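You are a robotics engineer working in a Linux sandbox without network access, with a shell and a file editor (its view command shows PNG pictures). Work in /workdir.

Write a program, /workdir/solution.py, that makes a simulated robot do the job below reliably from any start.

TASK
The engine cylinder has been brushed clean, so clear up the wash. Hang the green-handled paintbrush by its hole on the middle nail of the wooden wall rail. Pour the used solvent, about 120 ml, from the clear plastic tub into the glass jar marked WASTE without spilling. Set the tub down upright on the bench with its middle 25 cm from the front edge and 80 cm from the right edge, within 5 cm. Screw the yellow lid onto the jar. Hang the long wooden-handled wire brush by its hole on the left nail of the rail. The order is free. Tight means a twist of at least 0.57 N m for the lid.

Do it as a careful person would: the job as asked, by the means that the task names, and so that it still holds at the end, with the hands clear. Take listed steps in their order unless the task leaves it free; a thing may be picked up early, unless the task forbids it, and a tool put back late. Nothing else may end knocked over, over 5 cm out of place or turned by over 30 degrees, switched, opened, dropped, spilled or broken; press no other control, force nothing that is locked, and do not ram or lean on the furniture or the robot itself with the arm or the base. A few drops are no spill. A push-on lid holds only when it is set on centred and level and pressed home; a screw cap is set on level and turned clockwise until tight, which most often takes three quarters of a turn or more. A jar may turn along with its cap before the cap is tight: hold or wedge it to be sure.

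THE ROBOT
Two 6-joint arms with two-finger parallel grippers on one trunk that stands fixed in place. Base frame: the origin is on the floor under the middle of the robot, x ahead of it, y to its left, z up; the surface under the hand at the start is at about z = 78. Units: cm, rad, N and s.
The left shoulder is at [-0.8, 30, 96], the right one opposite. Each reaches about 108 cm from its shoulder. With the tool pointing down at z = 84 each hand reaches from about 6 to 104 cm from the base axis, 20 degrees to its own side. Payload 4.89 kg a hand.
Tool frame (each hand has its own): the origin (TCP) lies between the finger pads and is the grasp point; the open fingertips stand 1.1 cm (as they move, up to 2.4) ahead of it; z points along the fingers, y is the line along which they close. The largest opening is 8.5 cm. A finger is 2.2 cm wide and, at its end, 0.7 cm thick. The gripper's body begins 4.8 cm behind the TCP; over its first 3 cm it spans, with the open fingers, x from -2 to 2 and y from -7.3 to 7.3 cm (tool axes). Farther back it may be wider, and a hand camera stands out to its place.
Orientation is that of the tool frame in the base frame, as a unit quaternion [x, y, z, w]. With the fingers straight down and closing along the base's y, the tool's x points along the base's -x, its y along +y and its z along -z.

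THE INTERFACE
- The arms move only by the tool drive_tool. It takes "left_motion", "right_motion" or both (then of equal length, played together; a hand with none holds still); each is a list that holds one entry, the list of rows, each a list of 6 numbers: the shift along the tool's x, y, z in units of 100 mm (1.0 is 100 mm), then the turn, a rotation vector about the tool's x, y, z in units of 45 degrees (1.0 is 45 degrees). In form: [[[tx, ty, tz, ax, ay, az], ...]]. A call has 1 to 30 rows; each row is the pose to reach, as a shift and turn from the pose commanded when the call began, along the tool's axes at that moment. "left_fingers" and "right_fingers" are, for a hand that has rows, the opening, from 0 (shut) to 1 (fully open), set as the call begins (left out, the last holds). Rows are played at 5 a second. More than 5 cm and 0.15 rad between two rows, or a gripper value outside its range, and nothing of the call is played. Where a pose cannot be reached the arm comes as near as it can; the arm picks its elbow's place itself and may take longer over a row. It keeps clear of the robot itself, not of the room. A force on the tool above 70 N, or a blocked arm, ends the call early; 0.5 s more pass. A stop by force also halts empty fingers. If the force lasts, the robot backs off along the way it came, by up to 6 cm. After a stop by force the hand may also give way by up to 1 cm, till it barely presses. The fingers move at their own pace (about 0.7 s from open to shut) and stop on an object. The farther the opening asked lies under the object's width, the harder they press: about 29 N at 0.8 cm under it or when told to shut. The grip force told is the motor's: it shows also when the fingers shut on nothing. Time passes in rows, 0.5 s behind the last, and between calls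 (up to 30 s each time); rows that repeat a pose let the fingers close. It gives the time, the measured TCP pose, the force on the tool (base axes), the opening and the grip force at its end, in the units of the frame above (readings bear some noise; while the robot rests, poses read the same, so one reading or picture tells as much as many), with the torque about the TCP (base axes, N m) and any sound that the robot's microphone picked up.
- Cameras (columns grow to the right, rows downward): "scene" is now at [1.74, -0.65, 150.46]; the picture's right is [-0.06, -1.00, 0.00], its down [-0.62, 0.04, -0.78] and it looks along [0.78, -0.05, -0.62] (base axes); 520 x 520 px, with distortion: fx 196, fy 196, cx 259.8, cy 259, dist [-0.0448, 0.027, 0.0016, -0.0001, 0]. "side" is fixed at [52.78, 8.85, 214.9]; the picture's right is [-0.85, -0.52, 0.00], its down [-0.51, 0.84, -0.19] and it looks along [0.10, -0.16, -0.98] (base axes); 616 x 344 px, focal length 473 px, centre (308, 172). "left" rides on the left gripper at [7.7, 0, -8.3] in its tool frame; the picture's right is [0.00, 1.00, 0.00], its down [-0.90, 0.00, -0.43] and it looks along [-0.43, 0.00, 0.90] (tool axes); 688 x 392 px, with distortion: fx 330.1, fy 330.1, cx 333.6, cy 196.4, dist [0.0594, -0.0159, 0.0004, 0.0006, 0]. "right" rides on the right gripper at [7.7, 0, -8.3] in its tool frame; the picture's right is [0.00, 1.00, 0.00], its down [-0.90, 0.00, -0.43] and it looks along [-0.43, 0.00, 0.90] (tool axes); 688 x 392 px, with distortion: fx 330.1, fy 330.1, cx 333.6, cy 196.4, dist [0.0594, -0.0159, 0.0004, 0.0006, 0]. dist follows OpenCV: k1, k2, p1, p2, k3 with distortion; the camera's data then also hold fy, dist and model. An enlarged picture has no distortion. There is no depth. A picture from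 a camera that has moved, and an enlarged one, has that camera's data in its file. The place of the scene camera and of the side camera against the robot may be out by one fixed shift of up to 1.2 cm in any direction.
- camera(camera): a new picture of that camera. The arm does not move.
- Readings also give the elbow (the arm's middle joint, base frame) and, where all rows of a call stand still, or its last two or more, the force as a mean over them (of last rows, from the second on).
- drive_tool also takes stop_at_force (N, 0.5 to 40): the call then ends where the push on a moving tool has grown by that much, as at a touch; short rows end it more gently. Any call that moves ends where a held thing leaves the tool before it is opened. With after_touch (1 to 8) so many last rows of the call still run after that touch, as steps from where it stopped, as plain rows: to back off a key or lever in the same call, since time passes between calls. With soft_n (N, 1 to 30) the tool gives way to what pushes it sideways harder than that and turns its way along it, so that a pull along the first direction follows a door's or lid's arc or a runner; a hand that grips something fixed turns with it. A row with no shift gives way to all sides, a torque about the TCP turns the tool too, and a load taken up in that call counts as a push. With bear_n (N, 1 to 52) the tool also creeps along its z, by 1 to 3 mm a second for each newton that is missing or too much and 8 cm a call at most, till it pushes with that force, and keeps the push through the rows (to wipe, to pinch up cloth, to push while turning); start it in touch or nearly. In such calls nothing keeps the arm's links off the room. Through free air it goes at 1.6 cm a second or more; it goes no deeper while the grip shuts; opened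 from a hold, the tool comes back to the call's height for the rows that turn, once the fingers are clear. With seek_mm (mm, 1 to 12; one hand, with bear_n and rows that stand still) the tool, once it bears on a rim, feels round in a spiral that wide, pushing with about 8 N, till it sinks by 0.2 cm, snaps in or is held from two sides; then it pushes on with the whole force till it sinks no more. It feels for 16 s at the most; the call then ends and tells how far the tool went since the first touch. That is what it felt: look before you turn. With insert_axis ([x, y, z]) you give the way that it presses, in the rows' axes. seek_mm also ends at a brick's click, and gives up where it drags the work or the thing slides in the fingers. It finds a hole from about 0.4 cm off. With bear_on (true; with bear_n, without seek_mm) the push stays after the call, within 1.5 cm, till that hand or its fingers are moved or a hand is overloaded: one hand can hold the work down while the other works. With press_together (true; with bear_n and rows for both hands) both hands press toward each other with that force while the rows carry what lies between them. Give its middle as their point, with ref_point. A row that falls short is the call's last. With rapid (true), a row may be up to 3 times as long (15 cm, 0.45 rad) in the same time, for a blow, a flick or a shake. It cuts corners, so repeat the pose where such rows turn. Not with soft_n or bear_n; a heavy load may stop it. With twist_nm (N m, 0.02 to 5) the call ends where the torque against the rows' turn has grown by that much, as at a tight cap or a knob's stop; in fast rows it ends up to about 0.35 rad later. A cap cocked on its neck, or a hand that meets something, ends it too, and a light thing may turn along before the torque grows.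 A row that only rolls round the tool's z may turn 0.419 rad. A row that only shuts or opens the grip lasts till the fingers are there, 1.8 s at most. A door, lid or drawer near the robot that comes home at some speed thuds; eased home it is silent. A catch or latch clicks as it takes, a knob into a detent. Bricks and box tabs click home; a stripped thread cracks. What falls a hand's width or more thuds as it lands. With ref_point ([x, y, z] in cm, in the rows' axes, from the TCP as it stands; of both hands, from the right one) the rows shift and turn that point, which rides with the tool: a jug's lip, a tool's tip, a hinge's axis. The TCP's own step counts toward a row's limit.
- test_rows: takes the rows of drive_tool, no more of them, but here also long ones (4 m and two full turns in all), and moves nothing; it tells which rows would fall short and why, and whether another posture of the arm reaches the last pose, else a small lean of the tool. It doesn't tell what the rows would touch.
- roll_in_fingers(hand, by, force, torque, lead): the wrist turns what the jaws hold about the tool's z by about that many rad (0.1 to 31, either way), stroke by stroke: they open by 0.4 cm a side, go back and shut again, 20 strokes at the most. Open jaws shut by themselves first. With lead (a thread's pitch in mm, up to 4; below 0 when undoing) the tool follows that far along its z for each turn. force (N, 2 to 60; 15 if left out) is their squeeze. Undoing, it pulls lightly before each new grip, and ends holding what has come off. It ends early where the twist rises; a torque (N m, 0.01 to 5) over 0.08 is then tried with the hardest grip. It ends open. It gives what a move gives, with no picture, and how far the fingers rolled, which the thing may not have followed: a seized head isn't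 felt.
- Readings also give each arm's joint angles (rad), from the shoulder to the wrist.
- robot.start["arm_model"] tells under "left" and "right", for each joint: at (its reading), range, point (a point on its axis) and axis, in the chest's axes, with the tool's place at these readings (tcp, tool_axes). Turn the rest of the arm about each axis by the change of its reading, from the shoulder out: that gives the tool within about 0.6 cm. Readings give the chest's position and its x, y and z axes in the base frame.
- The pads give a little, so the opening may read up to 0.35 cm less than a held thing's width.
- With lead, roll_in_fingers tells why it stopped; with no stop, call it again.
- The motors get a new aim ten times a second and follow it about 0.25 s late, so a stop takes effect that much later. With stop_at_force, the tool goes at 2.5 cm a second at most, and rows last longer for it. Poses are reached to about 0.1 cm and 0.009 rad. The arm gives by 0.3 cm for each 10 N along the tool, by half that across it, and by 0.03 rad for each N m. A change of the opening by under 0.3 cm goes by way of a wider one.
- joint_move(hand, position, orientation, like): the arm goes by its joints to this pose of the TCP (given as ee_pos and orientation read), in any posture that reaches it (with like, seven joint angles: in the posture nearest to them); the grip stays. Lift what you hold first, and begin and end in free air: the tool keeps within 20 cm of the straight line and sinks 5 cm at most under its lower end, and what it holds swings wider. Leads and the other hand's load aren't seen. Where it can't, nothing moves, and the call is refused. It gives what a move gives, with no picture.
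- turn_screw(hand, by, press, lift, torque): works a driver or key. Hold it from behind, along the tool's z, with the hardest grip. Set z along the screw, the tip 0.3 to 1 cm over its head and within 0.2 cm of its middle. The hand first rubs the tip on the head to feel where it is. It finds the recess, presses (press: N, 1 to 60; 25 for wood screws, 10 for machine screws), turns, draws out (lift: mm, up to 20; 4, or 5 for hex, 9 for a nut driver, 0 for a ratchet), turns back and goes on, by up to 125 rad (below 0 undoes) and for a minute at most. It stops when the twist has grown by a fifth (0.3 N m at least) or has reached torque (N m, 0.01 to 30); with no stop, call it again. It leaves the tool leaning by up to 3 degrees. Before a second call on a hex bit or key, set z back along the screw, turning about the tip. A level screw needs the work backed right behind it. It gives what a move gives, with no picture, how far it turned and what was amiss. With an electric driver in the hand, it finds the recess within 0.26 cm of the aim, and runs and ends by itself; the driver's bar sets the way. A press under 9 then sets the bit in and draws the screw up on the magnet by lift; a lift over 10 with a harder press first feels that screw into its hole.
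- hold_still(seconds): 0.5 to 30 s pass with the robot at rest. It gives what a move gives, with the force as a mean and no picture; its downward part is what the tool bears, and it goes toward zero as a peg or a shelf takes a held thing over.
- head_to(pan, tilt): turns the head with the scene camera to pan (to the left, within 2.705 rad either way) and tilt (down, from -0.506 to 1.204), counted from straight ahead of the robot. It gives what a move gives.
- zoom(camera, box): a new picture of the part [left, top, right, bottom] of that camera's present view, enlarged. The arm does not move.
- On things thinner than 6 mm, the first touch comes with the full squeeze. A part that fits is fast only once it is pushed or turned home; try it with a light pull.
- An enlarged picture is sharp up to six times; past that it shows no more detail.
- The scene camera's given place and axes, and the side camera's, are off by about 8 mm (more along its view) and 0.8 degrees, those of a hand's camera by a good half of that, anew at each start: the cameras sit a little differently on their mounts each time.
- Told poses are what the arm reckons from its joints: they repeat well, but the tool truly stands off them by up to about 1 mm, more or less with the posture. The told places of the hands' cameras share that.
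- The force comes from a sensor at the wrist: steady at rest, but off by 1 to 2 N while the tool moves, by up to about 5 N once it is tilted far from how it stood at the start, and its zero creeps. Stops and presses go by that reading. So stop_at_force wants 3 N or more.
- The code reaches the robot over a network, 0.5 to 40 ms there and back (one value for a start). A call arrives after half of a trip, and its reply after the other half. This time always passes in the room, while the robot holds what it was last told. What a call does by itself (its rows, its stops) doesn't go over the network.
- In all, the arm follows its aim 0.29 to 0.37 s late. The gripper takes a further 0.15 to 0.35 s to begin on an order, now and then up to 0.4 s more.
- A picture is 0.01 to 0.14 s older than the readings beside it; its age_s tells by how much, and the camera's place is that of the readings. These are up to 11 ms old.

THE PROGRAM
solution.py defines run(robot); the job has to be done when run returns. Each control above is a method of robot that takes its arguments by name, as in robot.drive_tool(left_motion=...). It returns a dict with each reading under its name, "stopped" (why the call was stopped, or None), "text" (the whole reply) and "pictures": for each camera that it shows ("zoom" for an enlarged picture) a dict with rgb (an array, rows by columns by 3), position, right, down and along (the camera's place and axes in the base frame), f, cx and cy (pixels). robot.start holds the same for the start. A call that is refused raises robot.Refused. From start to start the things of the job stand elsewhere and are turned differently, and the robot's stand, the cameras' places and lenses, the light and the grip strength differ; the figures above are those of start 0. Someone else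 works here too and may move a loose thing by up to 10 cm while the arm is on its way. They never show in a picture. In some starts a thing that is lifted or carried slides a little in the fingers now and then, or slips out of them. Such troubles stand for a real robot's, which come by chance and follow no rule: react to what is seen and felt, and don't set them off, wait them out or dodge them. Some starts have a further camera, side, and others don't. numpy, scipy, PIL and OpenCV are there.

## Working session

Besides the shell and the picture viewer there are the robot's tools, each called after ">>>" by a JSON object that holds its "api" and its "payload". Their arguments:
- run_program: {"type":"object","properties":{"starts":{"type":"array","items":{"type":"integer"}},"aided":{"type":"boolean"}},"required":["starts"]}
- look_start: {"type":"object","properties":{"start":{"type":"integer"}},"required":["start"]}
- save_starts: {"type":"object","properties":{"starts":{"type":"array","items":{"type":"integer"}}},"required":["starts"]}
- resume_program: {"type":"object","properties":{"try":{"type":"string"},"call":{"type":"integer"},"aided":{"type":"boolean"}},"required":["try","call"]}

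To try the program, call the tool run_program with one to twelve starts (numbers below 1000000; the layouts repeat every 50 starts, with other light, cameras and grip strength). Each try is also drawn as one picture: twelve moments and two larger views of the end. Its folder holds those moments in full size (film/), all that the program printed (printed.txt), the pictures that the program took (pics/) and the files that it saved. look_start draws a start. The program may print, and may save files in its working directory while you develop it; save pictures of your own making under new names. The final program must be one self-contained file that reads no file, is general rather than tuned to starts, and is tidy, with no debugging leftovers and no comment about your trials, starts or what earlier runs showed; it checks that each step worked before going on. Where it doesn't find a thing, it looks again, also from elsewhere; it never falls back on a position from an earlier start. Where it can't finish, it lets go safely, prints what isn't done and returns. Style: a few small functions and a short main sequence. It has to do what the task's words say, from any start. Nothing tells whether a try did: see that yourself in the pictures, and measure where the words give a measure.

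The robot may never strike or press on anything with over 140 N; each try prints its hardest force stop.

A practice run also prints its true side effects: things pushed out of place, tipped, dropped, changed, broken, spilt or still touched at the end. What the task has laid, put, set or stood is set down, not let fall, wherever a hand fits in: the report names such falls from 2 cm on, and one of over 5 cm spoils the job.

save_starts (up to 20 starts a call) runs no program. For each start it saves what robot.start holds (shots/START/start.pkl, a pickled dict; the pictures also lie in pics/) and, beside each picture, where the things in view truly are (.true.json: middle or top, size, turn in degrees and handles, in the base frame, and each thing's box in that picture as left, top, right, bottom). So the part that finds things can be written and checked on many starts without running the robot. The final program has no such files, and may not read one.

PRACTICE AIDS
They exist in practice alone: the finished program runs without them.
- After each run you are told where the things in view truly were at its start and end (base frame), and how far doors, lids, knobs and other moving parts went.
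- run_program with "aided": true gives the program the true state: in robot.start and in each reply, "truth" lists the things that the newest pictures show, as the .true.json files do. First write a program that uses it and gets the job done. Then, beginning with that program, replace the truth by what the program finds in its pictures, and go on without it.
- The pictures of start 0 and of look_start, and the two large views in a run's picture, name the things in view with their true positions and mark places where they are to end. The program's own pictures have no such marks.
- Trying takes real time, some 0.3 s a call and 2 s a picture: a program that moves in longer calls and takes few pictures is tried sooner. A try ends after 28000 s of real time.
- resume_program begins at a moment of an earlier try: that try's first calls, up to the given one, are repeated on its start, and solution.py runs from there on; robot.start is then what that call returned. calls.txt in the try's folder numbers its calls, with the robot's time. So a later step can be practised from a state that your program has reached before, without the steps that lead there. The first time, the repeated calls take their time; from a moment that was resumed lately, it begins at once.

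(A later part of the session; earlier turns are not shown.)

```bash
cd /workdir; mkdir -p dev; cat > dev/tab.py <<'E'
import json,glob,pickle
def truth(s):
    T={}
    for f in glob.glob(f'/workdir/shots/{s}/pics/*.true.json'):
        for t in json.load(open(f))['things']: T[t['name']]=t
    return T
if __name__=='__main__':
  names=set()
  for s in range(50):
    names|=set(truth(s))
  print(names)
  for n in sorted(names):
    print(n)
    for s in range(50):
        t=truth(s).get(n)
        if t: print('  ',s,t.get('centre',t.get('top')),t['size'],t['yaw'],t.get('tilt',''),t.get('foot_top_z',''),t.get('handles',''))
E
python3 dev/tab.py
```

```text
{'left nail', 'waste jar', 'pale bristled brush', 'middle nail', 'wash tub', 'wire brush', 'wash bench'}
left nail
   0 [99.5, 4.0, 130.4] [1.2, 4.4] -90.0   
   1 [99.5, 9.0, 130.4] [1.2, 4.4] -90.0   
   2 [99.5, 9.0, 130.4] [1.2, 4.4] -90.0   
   3 [104.5, 24.0, 130.4] [1.2, 4.4] -90.0   
   4 [104.5, 14.0, 130.4] [1.2, 4.4] -90.0   
   5 [99.5, 4.0, 130.4] [1.2, 4.4] -90.0   
   6 [99.5, 14.0, 130.4] [1.2, 4.4] -90.0   
   7 [99.5, 9.0, 130.4] [1.2, 4.4] -90.0   
   8 [99.5, 9.0, 130.4] [1.2, 4.4] -90.0   
   9 [99.5, 4.0, 130.4] [1.2, 4.4] -90.0   
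   10 [99.5, 9.0, 130.4] [1.2, 4.4] -90.0   
   11 [99.5, 9.0, 130.4] [1.2, 4.4] -90.0   
   12 [104.5, 4.0, 130.4] [1.2, 4.4] -90.0   
   13 [104.5, 4.0, 130.4] [1.2, 4.4] -90.0   
   14 [99.5, 9.0, 130.4] [1.2, 4.4] -90.0   
   15 [104.5, 9.0, 130.4] [1.2, 4.4] -90.0   
   16 [99.5, 4.0, 130.4] [1.2, 4.4] -90.0   
   17 [104.5, 9.0, 130.4] [1.2, 4.4] -90.0   
   18 [99.5, 14.0, 130.4] [1.2, 4.4] -90.0   
   19 [104.5, 9.0, 130.4] [1.2, 4.4] -90.0   
   20 [99.5, 4.0, 130.4] [1.2, 4.4] -90.0   
   21 [99.5, 9.0, 130.4] [1.2, 4.4] -90.0   
   22 [99.5, 9.0, 130.4] [1.2, 4.4] -90.0   
   23 [99.5, 9.0, 130.4] [1.2, 4.4] -90.0   
   24 [104.5, 9.0, 130.4] [1.2, 4.4] -90.0   
   25 [99.5, 9.0, 130.4] [1.2, 4.4] -90.0   
   26 [99.5, 14.0, 130.4] [1.2, 4.4] -90.0   
   27 [99.5, 9.0, 130.4] [1.2, 4.4] -90.0   
   28 [99.5, 4.0, 130.4] [1.2, 4.4] -90.0   
   29 [99.5, 9.0, 130.4] [1.2, 4.4] -90.0   
   30 [99.5, 9.0, 130.4] [1.2, 4.4] -90.0   
   31 [99.5, 9.0, 130.4] [1.2, 4.4] -90.0   
   32 [99.5, 9.0, 130.4] [1.2, 4.4] -90.0   
   33 [99.5, 9.0, 130.4] [1.2, 4.4] -90.0   
   34 [99.5, 9.0, 130.4] [1.2, 4.4] -90.0   
   35 [99.5, 9.0, 130.4] [1.2, 4.4] -90.0   
   36 [99.5, 4.0, 130.4] [1.2, 4.4] -90.0   
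   37 [99.5, 9.0, 130.4] [1.2, 4.4] -90.0   
   38 [99.5, 9.0, 130.4] [1.2, 4.4] -90.0   
   39 [99.5, 14.0, 130.4] [1.2, 4.4] -90.0   
   40 [99.5, 4.0, 130.4] [1.2, 4.4] -90.0   
   41 [104.5, 4.0, 130.4] [1.2, 4.4] -90.0   
   42 [99.5, 9.0, 130.4] [1.2, 4.4] -90.0   
   43 [99.5, 9.0, 130.4] [1.2, 4.4] -90.0   
   44 [104.5, 9.0, 130.4] [1.2, 4.4] -90.0   
   45 [99.5, 14.0, 130.4] [1.2, 4.4] -90.0   
   46 [99.5, 4.0, 130.4] [1.2, 4.4] -90.0   
   47 [99.5, 9.0, 130.4] [1.2, 4.4] -90.0   
   48 [99.5, 4.0, 130.4] [1.2, 4.4] -90.0   
   49 [104.5, 14.0, 130.4] [1.2, 4.4] -90.0   
middle nail
   0 [99.5, -7.0, 130.4] [1.2, 4.4] -90.0   
   1 [99.5, -2.0, 130.4] [1.2, 4.4] -90.0   
   2 [99.5, -2.0, 130.4] [1.2, 4.4] -90.0   
   3 [104.5, 13.0, 130.4] [1.2, 4.4] -90.0   
   4 [104.5, 3.0, 130.4] [1.2, 4.4] -90.0   
   5 [99.5, -7.0, 130.4] [1.2, 4.4] -90.0   
   6 [99.5, 3.0, 130.4] [1.2, 4.4] -90.0   
   7 [99.5, -2.0, 130.4] [1.2, 4.4] -90.0   
   8 [99.5, -2.0, 130.4] [1.2, 4.4] -90.0   
   9 [99.5, -7.0, 130.4] [1.2, 4.4] -90.0   
   10 [99.5, -2.0, 130.4] [1.2, 4.4] -90.0   
   11 [99.5, -2.0, 130.4] [1.2, 4.4] -90.0   
   12 [104.5, -7.0, 130.4] [1.2, 4.4] -90.0   
   13 [104.5, -7.0, 130.4] [1.2, 4.4] -90.0   
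   14 [99.5, -2.0, 130.4] [1.2, 4.4] -90.0   
   15 [104.5, -2.0, 130.4] [1.2, 4.4] -90.0   
   16 [99.5, -7.0, 130.4] [1.2, 4.4] -90.0   
   17 [104.5, -2.0, 130.4] [1.2, 4.4] -90.0   
   18 [99.5, 3.0, 130.4] [1.2, 4.4] -90.0   
   19 [104.5, -2.0, 130.4] [1.2, 4.4] -90.0   
   20 [99.5, -7.0, 130.4] [1.2, 4.4] -90.0   
   21 [99.5, -2.0, 130.4] [1.2, 4.4] -90.0   
   22 [99.5, -2.0, 130.4] [1.2, 4.4] -90.0   
   23 [99.5, -2.0, 130.4] [1.2, 4.4] -90.0   
   24 [104.5, -2.0, 130.4] [1.2, 4.4] -90.0   
   25 [99.5, -2.0, 130.4] [1.2, 4.4] -90.0   
   26 [99.5, 3.0, 130.4] [1.2, 4.4] -90.0   
   27 [99.5, -2.0, 130.4] [1.2, 4.4] -90.0   
   28 [99.5, -7.0, 130.4] [1.2, 4.4] -90.0   
   29 [99.5, -2.0, 130.4] [1.2, 4.4] -90.0   
   30 [99.5, -2.0, 130.4] [1.2, 4.4] -90.0   
   31 [99.5, -2.0, 130.4] [1.2, 4.4] -90.0   
   32 [99.5, -2.0, 130.4] [1.2, 4.4] -90.0   
   33 [99.5, -2.0, 130.4] [1.2, 4.4] -90.0   
   34 [99.5, -2.0, 130.4] [1.2, 4.4] -90.0   
   35 [99.5, -2.0, 130.4] [1.2, 4.4] -90.0   
   36 [99.5, -7.0, 130.4] [1.2, 4.4] -90.0   
   37 [99.5, -2.0, 130.4] [1.2, 4.4] -90.0   
   38 [99.5, -2.0, 130.4] [1.2, 4.4] -90.0   
   39 [99.5, 3.0, 130.4] [1.2, 4.4] -90.0   
   40 [99.5, -7.0, 130.4] [1.2, 4.4] -90.0   
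   41 [104.5, -7.0, 130.4] [1.2, 4.4] -90.0   
   42 [99.5, -2.0, 130.4] [1.2, 4.4] -90.0   
   43 [99.5, -2.0, 130.4] [1.2, 4.4] -90.0   
   44 [104.5, -2.0, 130.4] [1.2, 4.4] -90.0   
   45 [99.5, 3.0, 130.4] [1.2, 4.4] -90.0   
   46 [99.5, -7.0, 130.4] [1.2, 4.4] -90.0   
   47 [99.5, -2.0, 130.4] [1.2, 4.4] -90.0   
   48 [99.5, -7.0, 130.4] [1.2, 4.4] -90.0   
   49 [104.5, 3.0, 130.4] [1.2, 4.4] -90.0   
pale bristled brush
   0 [79.3, -27.4, 84.1] [18.9, 4.2, 1.2] 54.0 1 [83.4, 84.7] 
   1 [79.3, -22.4, 84.1] [18.9, 4.2, 1.2] 54.0 1 [83.4, 84.7] 
   2 [79.3, -22.4, 84.1] [18.9, 4.2, 1.2] 54.0 1 [83.4, 84.7] 
   3 [84.3, -7.4, 84.1] [18.9, 4.2, 1.2] 54.0 1 [83.4, 84.7] 
   4 [84.3, -17.4, 84.1] [18.9, 4.2, 1.2] 54.0 1 [83.4, 84.7] 
   5 [79.3, -27.4, 84.1] [18.9, 4.2, 1.2] 54.0 1 [83.4, 84.7] 
   6 [79.3, -17.4, 84.1] [18.9, 4.2, 1.2] 54.0 1 [83.4, 84.7] 
   7 [79.3, -22.4, 84.1] [18.9, 4.2, 1.2] 54.0 1 [83.4, 84.7] 
   8 [79.3, -22.4, 84.1] [18.9, 4.2, 1.2] 54.0 1 [83.4, 84.7] 
   9 [79.3, -27.4, 84.1] [18.9, 4.2, 1.2] 54.0 1 [83.4, 84.7] 
   10 [79.3, -22.4, 84.1] [18.9, 4.2, 1.2] 54.0 1 [83.4, 84.7] 
   11 [79.3, -22.4, 84.1] [18.9, 4.2, 1.2] 54.0 1 [83.4, 84.7] 
   12 [84.3, -27.4, 84.1] [18.9, 4.2, 1.2] 54.0 1 [83.4, 84.7] 
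   13 [84.3, -27.4, 84.1] [18.9, 4.2, 1.2] 54.0 1 [83.4, 84.7] 
   14 [79.3, -22.4, 84.1] [18.9, 4.2, 1.2] 54.0 1 [83.4, 84.7] 
   15 [84.3, -22.4, 84.1] [18.9, 4.2, 1.2] 54.0 1 [83.4, 84.7] 
   16 [79.3, -27.4, 84.1] [18.9, 4.2, 1.2] 54.0 1 [83.4, 84.7] 
   17 [84.3, -22.4, 84.1] [18.9, 4.2, 1.2] 54.0 1 [83.4, 84.7] 
   18 [79.3, -17.4, 84.1] [18.9, 4.2, 1.2] 54.0 1 [83.4, 84.7] 
   19 [84.3, -22.4, 84.1] [18.9, 4.2, 1.2] 54.0 1 [83.4, 84.7] 
   20 [79.3, -27.4, 84.1] [18.9, 4.2, 1.2] 54.0 1 [83.4, 84.7] 
   21 [79.3, -22.4, 84.1] [18.9, 4.2, 1.2] 54.0 1 [83.4, 84.7] 
   22 [79.3, -22.4, 84.1] [18.9, 4.2, 1.2] 54.0 1 [83.4, 84.7] 
   23 [79.3, -22.4, 84.1] [18.9, 4.2, 1.2] 54.0 1 [83.4, 84.7] 
   24 [84.3, -22.4, 84.1] [18.9, 4.2, 1.2] 54.0 1 [83.4, 84.7] 
   25 [79.3, -22.4, 84.1] [18.9, 4.2, 1.2] 54.0 1 [83.4, 84.7] 
   26 [79.3, -17.4, 84.1] [18.9, 4.2, 1.2] 54.0 1 [83.4, 84.7] 
   27 [79.3, -22.4, 84.1] [18.9, 4.2, 1.2] 54.0 1 [83.4, 84.7] 
   28 [79.3, -27.4, 84.1] [18.9, 4.2, 1.2] 54.0 1 [83.4, 84.7] 
   29 [79.3, -22.4, 84.1] [18.9, 4.2, 1.2] 54.0 1 [83.4, 84.7] 
   30 [79.3, -22.4, 84.1] [18.9, 4.2, 1.2] 54.0 1 [83.4, 84.7] 
   31 [79.3, -22.4, 84.1] [18.9, 4.2, 1.2] 54.0 1 [83.4, 84.7] 
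   32 [79.3, -22.4, 84.1] [18.9, 4.2, 1.2] 54.0 1 [83.4, 84.7] 
   33 [79.3, -22.4, 84.1] [18.9, 4.2, 1.2] 54.0 1 [83.4, 84.7] 
   34 [79.3, -22.4, 84.1] [18.9, 4.2, 1.2] 54.0 1 [83.4, 84.7] 
   35 [79.3, -22.4, 84.1] [18.9, 4.2, 1.2] 54.0 1 [83.4, 84.7] 
   36 [79.3, -27.4, 84.1] [18.9, 4.2, 1.2] 54.0 1 [83.4, 84.7] 
   37 [79.3, -22.4, 84.1] [18.9, 4.2, 1.2] 54.0 1 [83.4, 84.7] 
   38 [79.3, -22.4, 84.1] [18.9, 4.2, 1.2] 54.0 1 [83.4, 84.7] 
   39 [79.3, -17.4, 84.1] [18.9, 4.2, 1.2] 54.0 1 [83.4, 84.7] 
   40 [79.3, -27.4, 84.1] [18.9, 4.2, 1.2] 54.0 1 [83.4, 84.7] 
   41 [84.3, -27.4, 84.1] [18.9, 4.2, 1.2] 54.0 1 [83.4, 84.7] 
   42 [79.3, -22.4, 84.1] [18.9, 4.2, 1.2] 54.0 1 [83.4, 84.7] 
   43 [79.3, -22.4, 84.1] [18.9, 4.2, 1.2] 54.0 1 [83.4, 84.7] 
   44 [84.3, -22.4, 84.1] [18.9, 4.2, 1.2] 54.0 1 [83.4, 84.7] 
   45 [79.3, -17.4, 84.1] [18.9, 4.2, 1.2] 54.0 1 [83.4, 84.7] 
   46 [79.3, -27.4, 84.1] [18.9, 4.2, 1.2] 54.0 1 [83.4, 84.7] 
   47 [79.3, -22.4, 84.1] [18.9, 4.2, 1.2] 54.0 1 [83.4, 84.7] 
   48 [79.3, -27.4, 84.1] [18.9, 4.2, 1.2] 54.0 1 [83.4, 84.7] 
   49 [84.3, -17.4, 84.1] [18.9, 4.2, 1.2] 54.0 1 [83.4, 84.7] 
wash bench
   0 [62.2, -5.0, 78.0] [158.0, 79.5] -90.0   
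   1 [62.2, 0.0, 78.0] [158.0, 79.5] -90.0   
   2 [62.3, 0.0, 78.0] [158.0, 79.5] -90.0   
   3 [67.3, 15.0, 78.0] [158.0, 79.5] -90.0   
   4 [67.3, 5.0, 78.0] [158.0, 79.5] -90.0   
   5 [62.2, -5.0, 78.0] [158.0, 79.5] -90.0   
   6 [62.3, 5.0, 78.0] [158.0, 79.5] -90.0   
   7 [62.2, 0.0, 78.0] [158.0, 79.5] -90.0   
   8 [62.2, 0.0, 78.0] [158.0, 79.5] -90.0   
   9 [62.3, -5.0, 78.0] [158.0, 79.5] -90.0   
   10 [62.2, 0.0, 78.0] [158.0, 79.5] -90.0   
   11 [62.2, 0.0, 78.0] [158.0, 79.5] -90.0   
   12 [67.3, -5.0, 78.0] [158.0, 79.5] -90.0   
   13 [67.3, -5.0, 78.0] [158.0, 79.5] -90.0   
   14 [62.2, 0.0, 78.0] [158.0, 79.5] -90.0   
   15 [67.2, 0.0, 78.0] [158.0, 79.5] -90.0   
   16 [62.2, -5.0, 78.0] [158.0, 79.5] -90.0   
   17 [67.2, 0.0, 78.0] [158.0, 79.5] -90.0   
   18 [62.3, 5.0, 78.0] [158.0, 79.5] -90.0   
   19 [67.2, 0.0, 78.0] [158.0, 79.5] -90.0   
   20 [62.3, -5.0, 78.0] [158.0, 79.5] -90.0   
   21 [62.3, 0.0, 78.0] [158.0, 79.5] -90.0   
   22 [62.2, 0.0, 78.0] [158.0, 79.5] -90.0   
   23 [62.2, 0.0, 78.0] [158.0, 79.5] -90.0   
   24 [67.2, 0.0, 78.0] [158.0, 79.5] -90.0   
   25 [62.2, 0.0, 78.0] [158.0, 79.5] -90.0   
   26 [62.3, 5.0, 78.0] [158.0, 79.5] -90.0   
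   27 [62.3, 0.0, 78.0] [158.0, 79.5] -90.0   
   28 [62.3, -5.0, 78.0] [158.0, 79.5] -90.0   
   29 [62.3, 0.0, 78.0] [158.0, 79.5] -90.0   
   30 [62.3, 0.0, 78.0] [158.0, 79.5] -90.0   
   31 [62.2, 0.0, 78.0] [158.0, 79.5] -90.0   
   32 [62.2, 0.0, 78.0] [158.0, 79.5] -90.0   
   33 [62.2, 0.0, 78.0] [158.0, 79.5] -90.0   
   34 [62.2, 0.0, 78.0] [158.0, 79.5] -90.0   
   35 [62.2, 0.0, 78.0] [158.0, 79.5] -90.0   
   36 [62.2, -5.0, 78.0] [158.0, 79.5] -90.0   
   37 [62.2, 0.0, 78.0] [158.0, 79.5] -90.0   
   38 [62.2, 0.0, 78.0] [158.0, 79.5] -90.0   
   39 [62.3, 5.0, 78.0] [158.0, 79.5] -90.0   
   40 [62.3, -5.0, 78.0] [158.0, 79.5] -90.0   
   41 [67.3, -5.0, 78.0] [158.0, 79.5] -90.0   
   42 [62.2, 0.0, 78.0] [158.0, 79.5] -90.0   
   43 [62.2, 0.0, 78.0] [158.0, 79.5] -90.0   
   44 [67.2, 0.0, 78.0] [158.0, 79.5] -90.0   
   45 [62.3, 5.0, 78.0] [158.0, 79.5] -90.0   
   46 [62.2, -5.0, 78.0] [158.0, 79.5] -90.0   
   47 [62.3, 0.0, 78.0] [158.0, 79.5] -90.0   
   48 [62.3, -5.0, 78.0] [158.0, 79.5] -90.0   
   49 [67.3, 5.0, 78.0] [158.0, 79.5] -90.0   
wash tub
   0 [84.7, -27.8, 80.7] [15.0, 10.2, 5.5] -144.0 0 [78.0, 83.5] 
   1 [84.7, -22.8, 80.7] [15.0, 10.2, 5.5] -144.0 0 [78.0, 83.5] 
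   2 [84.7, -22.8, 80.7] [15.0, 10.2, 5.5] -144.0 0 [78.0, 83.5] 
   3 [89.7, -7.8, 80.7] [15.0, 10.2, 5.5] -144.0 0 [78.0, 83.5] 
   4 [89.7, -17.8, 80.7] [15.0, 10.2, 5.5] -144.0 0 [78.0, 83.5] 
   5 [84.7, -27.8, 80.7] [15.0, 10.2, 5.5] -144.0 0 [78.0, 83.5] 
   6 [84.7, -17.8, 80.7] [15.0, 10.2, 5.5] -144.0 0 [78.0, 83.5] 
   7 [84.7, -22.8, 80.7] [15.0, 10.2, 5.5] -144.0 0 [78.0, 83.5] 
   8 [84.7, -22.8, 80.7] [15.0, 10.2, 5.5] -144.0 0 [78.0, 83.5] 
   9 [84.7, -27.8, 80.7] [15.0, 10.2, 5.5] -144.0 0 [78.0, 83.5] 
   10 [84.7, -22.8, 80.7] [15.0, 10.2, 5.5] -144.0 0 [78.0, 83.5] 
   11 [84.7, -22.8, 80.7] [15.0, 10.2, 5.5] -144.0 0 [78.0, 83.5] 
   12 [89.7, -27.8, 80.7] [15.0, 10.2, 5.5] -144.0 0 [78.0, 83.5] 
   13 [89.7, -27.8, 80.7] [15.0, 10.2, 5.5] -144.0 0 [78.0, 83.5] 
   14 [84.7, -22.8, 80.7] [15.0, 10.2, 5.5] -144.0 0 [78.0, 83.5] 
   15 [89.7, -22.8, 80.7] [15.0, 10.2, 5.5] -144.0 0 [78.0, 83.5] 
   16 [84.7, -27.8, 80.7] [15.0, 10.2, 5.5] -144.0 0 [78.0, 83.5] 
   17 [89.7, -22.8, 80.7] [15.0, 10.2, 5.5] -144.0 0 [78.0, 83.5] 
   18 [84.7, -17.8, 80.7] [15.0, 10.2, 5.5] -144.0 0 [78.0, 83.5] 
   19 [89.7, -22.8, 80.7] [15.0, 10.2, 5.5] -144.0 0 [78.0, 83.5] 
   20 [84.7, -27.8, 80.7] [15.0, 10.2, 5.5] -144.0 0 [78.0, 83.5] 
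   21 [84.7, -22.8, 80.7] [15.0, 10.2, 5.5] -144.0 0 [78.0, 83.5] 
   22 [84.7, -22.8, 80.7] [15.0, 10.2, 5.5] -144.0 0 [78.0, 83.5] 
   23 [84.7, -22.8, 80.7] [15.0, 10.2, 5.5] -144.0 0 [78.0, 83.5] 
   24 [89.7, -22.8, 80.7] [15.0, 10.2, 5.5] -144.0 0 [78.0, 83.5] 
   25 [84.7, -22.8, 80.7] [15.0, 10.2, 5.5] -144.0 0 [78.0, 83.5] 
   26 [84.7, -17.8, 80.7] [15.0, 10.2, 5.5] -144.0 0 [78.0, 83.5] 
   27 [84.7, -22.8, 80.7] [15.0, 10.2, 5.5] -144.0 0 [78.0, 83.5] 
   28 [84.7, -27.8, 80.7] [15.0, 10.2, 5.5] -144.0 0 [78.0, 83.5] 
   29 [84.7, -22.8, 80.7] [15.0, 10.2, 5.5] -144.0 0 [78.0, 83.5] 
   30 [84.7, -22.8, 80.7] [15.0, 10.2, 5.5] -144.0 0 [78.0, 83.5] 
   31 [84.7, -22.8, 80.7] [15.0, 10.2, 5.5] -144.0 0 [78.0, 83.5] 
   32 [84.7, -22.8, 80.7] [15.0, 10.2, 5.5] -144.0 0 [78.0, 83.5] 
   33 [84.7, -22.8, 80.7] [15.0, 10.2, 5.5] -144.0 0 [78.0, 83.5] 
   34 [84.7, -22.8, 80.7] [15.0, 10.2, 5.5] -144.0 0 [78.0, 83.5] 
   35 [84.7, -22.8, 80.7] [15.0, 10.2, 5.5] -144.0 0 [78.0, 83.5] 
   36 [84.7, -27.8, 80.7] [15.0, 10.2, 5.5] -144.0 0 [78.0, 83.5] 
   37 [84.7, -22.8, 80.7] [15.0, 10.2, 5.5] -144.0 0 [78.0, 83.5] 
   38 [84.7, -22.8, 80.7] [15.0, 10.2, 5.5] -144.0 0 [78.0, 83.5] 
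   39 [84.7, -17.8, 80.7] [15.0, 10.2, 5.5] -144.0 0 [78.0, 83.5] 
   40 [84.7, -27.8, 80.7] [15.0, 10.2, 5.5] -144.0 0 [78.0, 83.5] 
   41 [89.7, -27.8, 80.7] [15.0, 10.2, 5.5] -144.0 0 [78.0, 83.5] 
   42 [84.7, -22.8, 80.7] [15.0, 10.2, 5.5] -144.0 0 [78.0, 83.5] 
   43 [84.7, -22.8, 80.7] [15.0, 10.2, 5.5] -144.0 0 [78.0, 83.5] 
   44 [89.7, -22.8, 80.7] [15.0, 10.2, 5.5] -144.0 0 [78.0, 83.5] 
   45 [84.7, -17.8, 80.7] [15.0, 10.2, 5.5] -144.0 0 [78.0, 83.5] 
   46 [84.7, -27.8, 80.7] [15.0, 10.2, 5.5] -144.0 0 [78.0, 83.5] 
   47 [84.7, -22.8, 80.7] [15.0, 10.2, 5.5] -144.0 0 [78.0, 83.5] 
   48 [84.7, -27.8, 80.7] [15.0, 10.2, 5.5] -144.0 0 [78.0, 83.5] 
   49 [89.7, -17.8, 80.7] [15.0, 10.2, 5.5] -144.0 0 [78.0, 83.5] 
waste jar
   0 [56.9, -25.2, 84.9] [10.0, 10.0, 13.8] 166.0 0 [78.0, 91.8] 
   1 [61.9, -41.3, 84.9] [10.0, 10.0, 13.8] -126.0 0 [78.0, 91.8] 
   2 [55.8, -24.9, 84.9] [10.0, 10.0, 13.8] 161.0 0 [78.0, 91.8] 
   3 [51.8, -26.9, 84.9] [10.0, 10.0, 13.8] 26.0 0 [78.0, 91.8] 
   4 [58.1, -15.2, 84.9] [10.0, 10.0, 13.8] 90.0 0 [78.0, 91.8] 
   5 [54.8, -42.1, 84.9] [10.0, 10.0, 13.8] 159.0 0 [78.0, 91.8] 
   6 [64.0, -35.4, 84.9] [10.0, 10.0, 13.8] -11.0 0 [78.0, 91.8] 
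   7 [51.8, -43.0, 84.9] [10.0, 10.0, 13.8] 15.0 0 [78.0, 91.8] 
   8 [57.1, -32.6, 84.9] [10.0, 10.0, 13.8] -42.0 0 [78.0, 91.8] 
   9 [53.6, -48.1, 84.9] [10.0, 10.0, 13.8] -80.0 0 [78.0, 91.8] 
   10 [61.0, -30.5, 84.9] [10.0, 10.0, 13.8] -86.0 0 [78.0, 91.8] 
   11 [54.6, -39.2, 84.9] [10.0, 10.0, 13.8] -9.0 0 [78.0, 91.8] 
   12 [55.9, -47.4, 84.9] [10.0, 10.0, 13.8] -81.0 0 [78.0, 91.8] 
   13 [60.0, -25.5, 84.9] [10.0, 10.0, 13.8] -174.0 0 [78.0, 91.8] 
   14 [55.4, -20.6, 84.9] [10.0, 10.0, 13.8] 175.0 0 [78.0, 91.8] 
   15 [65.7, -21.1, 84.9] [10.0, 10.0, 13.8] 177.0 0 [78.0, 91.8] 
   16 [44.2, -44.6, 84.9] [10.0, 10.0, 13.8] 175.0 0 [78.0, 91.8] 
   17 [57.2, -42.3, 84.9] [10.0, 10.0, 13.8] -174.0 0 [78.0, 91.8] 
   18 [60.8, -35.6, 84.9] [10.0, 10.0, 13.8] -84.0 0 [78.0, 91.8] 
   19 [64.6, -38.6, 84.9] [10.0, 10.0, 13.8] -146.0 0 [78.0, 91.8] 
   20 [42.6, -45.6, 84.9] [10.0, 10.0, 13.8] 138.0 0 [78.0, 91.8] 
   21 [53.1, -42.9, 84.9] [10.0, 10.0, 13.8] 101.0 0 [78.0, 91.8] 
   22 [67.5, -4.2, 84.9] [10.0, 10.0, 13.8] 47.0 0 [78.0, 91.8] 
   23 [50.5, -42.6, 84.9] [10.0, 10.0, 13.8] -173.0 0 [78.0, 91.8] 
   24 [64.6, -38.9, 84.9] [10.0, 10.0, 13.8] 97.0 0 [78.0, 91.8] 
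   25 [55.9, -42.2, 84.9] [10.0, 10.0, 13.8] -173.0 0 [78.0, 91.8] 
   26 [63.6, -28.1, 84.9] [10.0, 10.0, 13.8] -89.0 0 [78.0, 91.8] 
   27 [54.7, -31.3, 84.9] [10.0, 10.0, 13.8] -81.0 0 [78.0, 91.8] 
   28 [66.5, -46.1, 84.9] [10.0, 10.0, 13.8] 62.0 0 [78.0, 91.8] 
   29 [58.9, -17.6, 84.9] [10.0, 10.0, 13.8] -128.0 0 [78.0, 91.8] 
   30 [59.3, -21.3, 84.9] [10.0, 10.0, 13.8] -43.0 0 [78.0, 91.8] 
   31 [53.8, -19.8, 84.9] [10.0, 10.0, 13.8] 5.0 0 [78.0, 91.8] 
   32 [51.2, -37.9, 84.9] [10.0, 10.0, 13.8] 49.0 0 [78.0, 91.8] 
   33 [62.3, -41.6, 84.9] [10.0, 10.0, 13.8] -77.0 0 [78.0, 91.8] 
   34 [65.0, -43.4, 84.9] [10.0, 10.0, 13.8] 90.0 0 [78.0, 91.8] 
   35 [57.8, -34.0, 84.9] [10.0, 10.0, 13.8] -128.0 0 [78.0, 91.8] 
   36 [55.0, -25.0, 84.9] [10.0, 10.0, 13.8] -135.0 0 [78.0, 91.8] 
   37 [54.9, -24.7, 84.9] [10.0, 10.0, 13.8] 49.0 0 [78.0, 91.8] 
   38 [60.1, -32.8, 84.9] [10.0, 10.0, 13.8] -27.0 0 [78.0, 91.8] 
   39 [63.4, -33.4, 84.9] [10.0, 10.0, 13.8] 81.0 0 [78.0, 91.8] 
   40 [59.2, -43.7, 84.9] [10.0, 10.0, 13.8] 146.0 0 [78.0, 91.8] 
   41 [52.6, -46.9, 84.9] [10.0, 10.0, 13.8] -30.0 0 [78.0, 91.8] 
   42 [64.1, -40.1, 84.9] [10.0, 10.0, 13.8] 74.0 0 [78.0, 91.8] 
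   43 [56.0, -28.1, 84.9] [10.0, 10.0, 13.8] -123.0 0 [78.0, 91.8] 
   44 [59.7, -26.4, 84.9] [10.0, 10.0, 13.8] -84.0 0 [78.0, 91.8] 
   45 [64.1, -33.5, 84.9] [10.0, 10.0, 13.8] -65.0 0 [78.0, 91.8] 
   46 [63.3, -38.3, 84.9] [10.0, 10.0, 13.8] -80.0 0 [78.0, 91.8] 
   47 [56.5, -19.2, 84.9] [10.0, 10.0, 13.8] -122.0 0 [78.0, 91.8] 
   48 [58.1, -40.4, 84.9] [10.0, 10.0, 13.8] 167.0 0 [78.0, 91.8] 
   49 [57.3, -36.6, 84.9] [10.0, 10.0, 13.8] -12.0 0 [78.0, 91.8] 
wire brush
   0 [67.6, 16.3, 80.0] [26.6, 3.0, 4.0] 94.0 0 [78.0, 82.0] [[68.1, 8.7, 81.3]]
   1 [46.5, 30.4, 80.0] [26.6, 3.0, 4.0] -3.0 0 [78.0, 82.0] [[38.9, 30.8, 81.3]]
   2 [36.8, 20.7, 80.0] [26.6, 3.0, 4.0] -33.0 0 [78.0, 82.0] [[30.4, 24.8, 81.3]]
   3 [68.5, 42.2, 80.0] [26.6, 3.0, 4.0] -106.0 0 [78.0, 82.0] [[70.7, 49.5, 81.3]]
   4 [58.8, 37.2, 80.0] [26.6, 3.0, 4.0] -6.0 0 [78.0, 82.0] [[51.2, 38.0, 81.3]]
   5 [64.1, 31.8, 80.0] [26.6, 3.0, 4.0] 167.0 0 [78.0, 82.0] [[71.5, 30.1, 81.3]]
   6 [47.7, 39.5, 80.0] [26.6, 3.0, 4.0] -51.0 0 [78.0, 82.0] [[42.9, 45.4, 81.3]]
   7 [45.3, 26.2, 80.0] [26.6, 3.0, 4.0] 65.0 0 [78.0, 82.0] [[42.1, 19.3, 81.3]]
   8 [57.3, 29.6, 80.0] [26.6, 3.0, 4.0] 156.0 0 [78.0, 82.0] [[64.2, 26.5, 81.3]]
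   9 [45.6, 14.5, 80.0] [26.6, 3.0, 4.0] 157.0 0 [78.0, 82.0] [[52.6, 11.6, 81.3]]
   10 [45.1, 25.3, 80.0] [26.6, 3.0, 4.0] -107.0 0 [78.0, 82.0] [[47.3, 32.6, 81.3]]
   11 [55.0, 29.4, 80.0] [26.6, 3.0, 4.0] -65.0 0 [78.0, 82.0] [[51.8, 36.3, 81.3]]
   12 [68.8, 27.3, 80.0] [26.6, 3.0, 4.0] -7.0 0 [78.0, 82.0] [[61.3, 28.2, 81.3]]
   13 [61.9, 25.5, 80.0] [26.6, 3.0, 4.0] 86.0 0 [78.0, 82.0] [[61.4, 17.9, 81.3]]
   14 [48.0, 23.5, 80.0] [26.6, 3.0, 4.0] 32.0 0 [78.0, 82.0] [[41.6, 19.5, 81.3]]
   15 [57.2, 23.2, 80.0] [26.6, 3.0, 4.0] 27.0 0 [78.0, 82.0] [[50.4, 19.8, 81.3]]
   16 [47.9, 14.2, 80.0] [26.6, 3.0, 4.0] 25.0 0 [78.0, 82.0] [[41.0, 10.9, 81.3]]
   17 [42.1, 27.6, 80.0] [26.6, 3.0, 4.0] -34.0 0 [78.0, 82.0] [[35.8, 31.9, 81.3]]
   18 [44.2, 19.9, 80.0] [26.6, 3.0, 4.0] 177.0 0 [78.0, 82.0] [[51.8, 19.5, 81.3]]
   19 [56.2, 34.1, 80.0] [26.6, 3.0, 4.0] -62.0 0 [78.0, 82.0] [[52.6, 40.8, 81.3]]
   20 [53.7, 13.0, 80.0] [26.6, 3.0, 4.0] -160.0 0 [78.0, 82.0] [[60.8, 15.6, 81.3]]
   21 [60.9, 1.3, 80.0] [26.6, 3.0, 4.0] 82.0 0 [78.0, 82.0] [[59.8, -6.2, 81.3]]
   22 [57.0, 34.3, 80.0] [26.6, 3.0, 4.0] -28.0 0 [78.0, 82.0] [[50.3, 37.9, 81.3]]
   23 [45.0, 17.4, 80.0] [26.6, 3.0, 4.0] -9.0 0 [78.0, 82.0] [[37.5, 18.5, 81.3]]
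   24 [56.4, 20.3, 80.0] [26.6, 3.0, 4.0] 177.0 0 [78.0, 82.0] [[64.0, 19.9, 81.3]]
   25 [38.4, 19.1, 80.0] [26.6, 3.0, 4.0] 24.0 0 [78.0, 82.0] [[31.5, 16.0, 81.3]]
   26 [54.4, 30.9, 80.0] [26.6, 3.0, 4.0] 95.0 0 [78.0, 82.0] [[55.1, 23.3, 81.3]]
   27 [64.1, 4.9, 80.0] [26.6, 3.0, 4.0] 89.0 0 [78.0, 82.0] [[64.0, -2.7, 81.3]]
   28 [44.8, 26.0, 80.0] [26.6, 3.0, 4.0] -57.0 0 [78.0, 82.0] [[40.6, 32.3, 81.3]]
   29 [63.0, 29.0, 80.0] [26.6, 3.0, 4.0] 105.0 0 [78.0, 82.0] [[65.0, 21.7, 81.3]]
   30 [49.1, 17.8, 80.0] [26.6, 3.0, 4.0] -162.0 0 [78.0, 82.0] [[56.3, 20.1, 81.3]]
   31 [35.6, 22.4, 80.0] [26.6, 3.0, 4.0] -24.0 0 [78.0, 82.0] [[28.7, 25.5, 81.3]]
   32 [47.9, 25.5, 80.0] [26.6, 3.0, 4.0] -93.0 0 [78.0, 82.0] [[48.3, 33.1, 81.3]]
   33 [56.7, 31.0, 80.0] [26.6, 3.0, 4.0] -3.0 0 [78.0, 82.0] [[49.1, 31.4, 81.3]]
   34 [70.3, 34.9, 80.0] [26.6, 3.0, 4.0] 162.0 0 [78.0, 82.0] [[77.5, 32.5, 81.3]]
   35 [55.1, 37.3, 80.0] [26.6, 3.0, 4.0] -99.0 0 [78.0, 82.0] [[56.2, 44.8, 81.3]]
   36 [36.4, 20.8, 80.0] [26.6, 3.0, 4.0] -26.0 0 [78.0, 82.0] [[29.6, 24.1, 81.3]]
   37 [50.8, 28.4, 80.0] [26.6, 3.0, 4.0] 155.0 0 [78.0, 82.0] [[57.7, 25.2, 81.3]]
   38 [54.0, 30.4, 80.0] [26.6, 3.0, 4.0] 15.0 0 [78.0, 82.0] [[46.7, 28.5, 81.3]]
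   39 [51.5, 30.7, 80.0] [26.6, 3.0, 4.0] 95.0 0 [78.0, 82.0] [[52.1, 23.1, 81.3]]
   40 [65.0, 4.0, 80.0] [26.6, 3.0, 4.0] 98.0 0 [78.0, 82.0] [[66.1, -3.5, 81.3]]
   41 [68.6, 24.3, 80.0] [26.6, 3.0, 4.0] -83.0 0 [78.0, 82.0] [[67.7, 31.8, 81.3]]
   42 [49.1, 32.6, 80.0] [26.6, 3.0, 4.0] -105.0 0 [78.0, 82.0] [[51.1, 39.9, 81.3]]
   43 [39.0, 23.5, 80.0] [26.6, 3.0, 4.0] -137.0 0 [78.0, 82.0] [[44.6, 28.7, 81.3]]
   44 [52.1, 27.4, 80.0] [26.6, 3.0, 4.0] -92.0 0 [78.0, 82.0] [[52.4, 35.0, 81.3]]
   45 [49.2, 26.6, 80.0] [26.6, 3.0, 4.0] -125.0 0 [78.0, 82.0] [[53.6, 32.8, 81.3]]
   46 [39.1, 19.0, 80.0] [26.6, 3.0, 4.0] -111.0 0 [78.0, 82.0] [[41.8, 26.1, 81.3]]
   47 [56.8, 32.8, 80.0] [26.6, 3.0, 4.0] -163.0 0 [78.0, 82.0] [[64.1, 35.0, 81.3]]
   48 [64.2, 7.9, 80.0] [26.6, 3.0, 4.0] 79.0 0 [78.0, 82.0] [[62.8, 0.4, 81.3]]
   49 [51.0, 26.9, 80.0] [26.6, 3.0, 4.0] -155.0 0 [78.0, 82.0] [[57.9, 30.1, 81.3]]
```

```bash
cd /workdir; cat > dev/mont.py <<'E'
import cv2,numpy as np,sys
def mont(files,out,cols,scale=1.0,labels=None,crop=None):
    ims=[]
    for i,f in enumerate(files):
        im=cv2.imread(f) if isinstance(f,str) else f
        if crop: im=im[crop[1]:crop[3],crop[0]:crop[2]]
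        im=cv2.resize(im,None,fx=scale,fy=scale,interpolation=cv2.INTER_AREA if scale<1 else cv2.INTER_CUBIC)
        if labels: cv2.putText(im,str(labels[i]),(3,14),0,0.5,(0,255,255),1)
        ims.append(im)
    h=max(i.shape[0] for i in ims);w=max(i.shape[1] for i in ims)
    rows=(len(ims)+cols-1)//cols
    M=np.zeros((rows*h,cols*w,3),np.uint8)
    for k,im in enumerate(ims):
        M[(k//cols)*h:(k//cols)*h+im.shape[0],(k%cols)*w:(k%cols)*w+im.shape[1]]=im
    cv2.imwrite(out,M)
if __name__=='__main__':
    mont(sys.argv[4:],sys.argv[1],int(sys.argv[2]),float(sys.argv[3]),[f.split('/')[-1][:-4] for f in sys.argv[4:]])
E
cd dev; python3 -c "
from mont import *
S=[1,2,3,4,5,6,22,28,34]
mont([f'../shots/{s}/pics/000_side.png' for s in S],'/tmp/a.png',3,1,S)
mont([f'../shots/{s}/pics/000_scene.png' for s in S],'/tmp/b.png',3,1,S)
"
```

```text
(no output)
```

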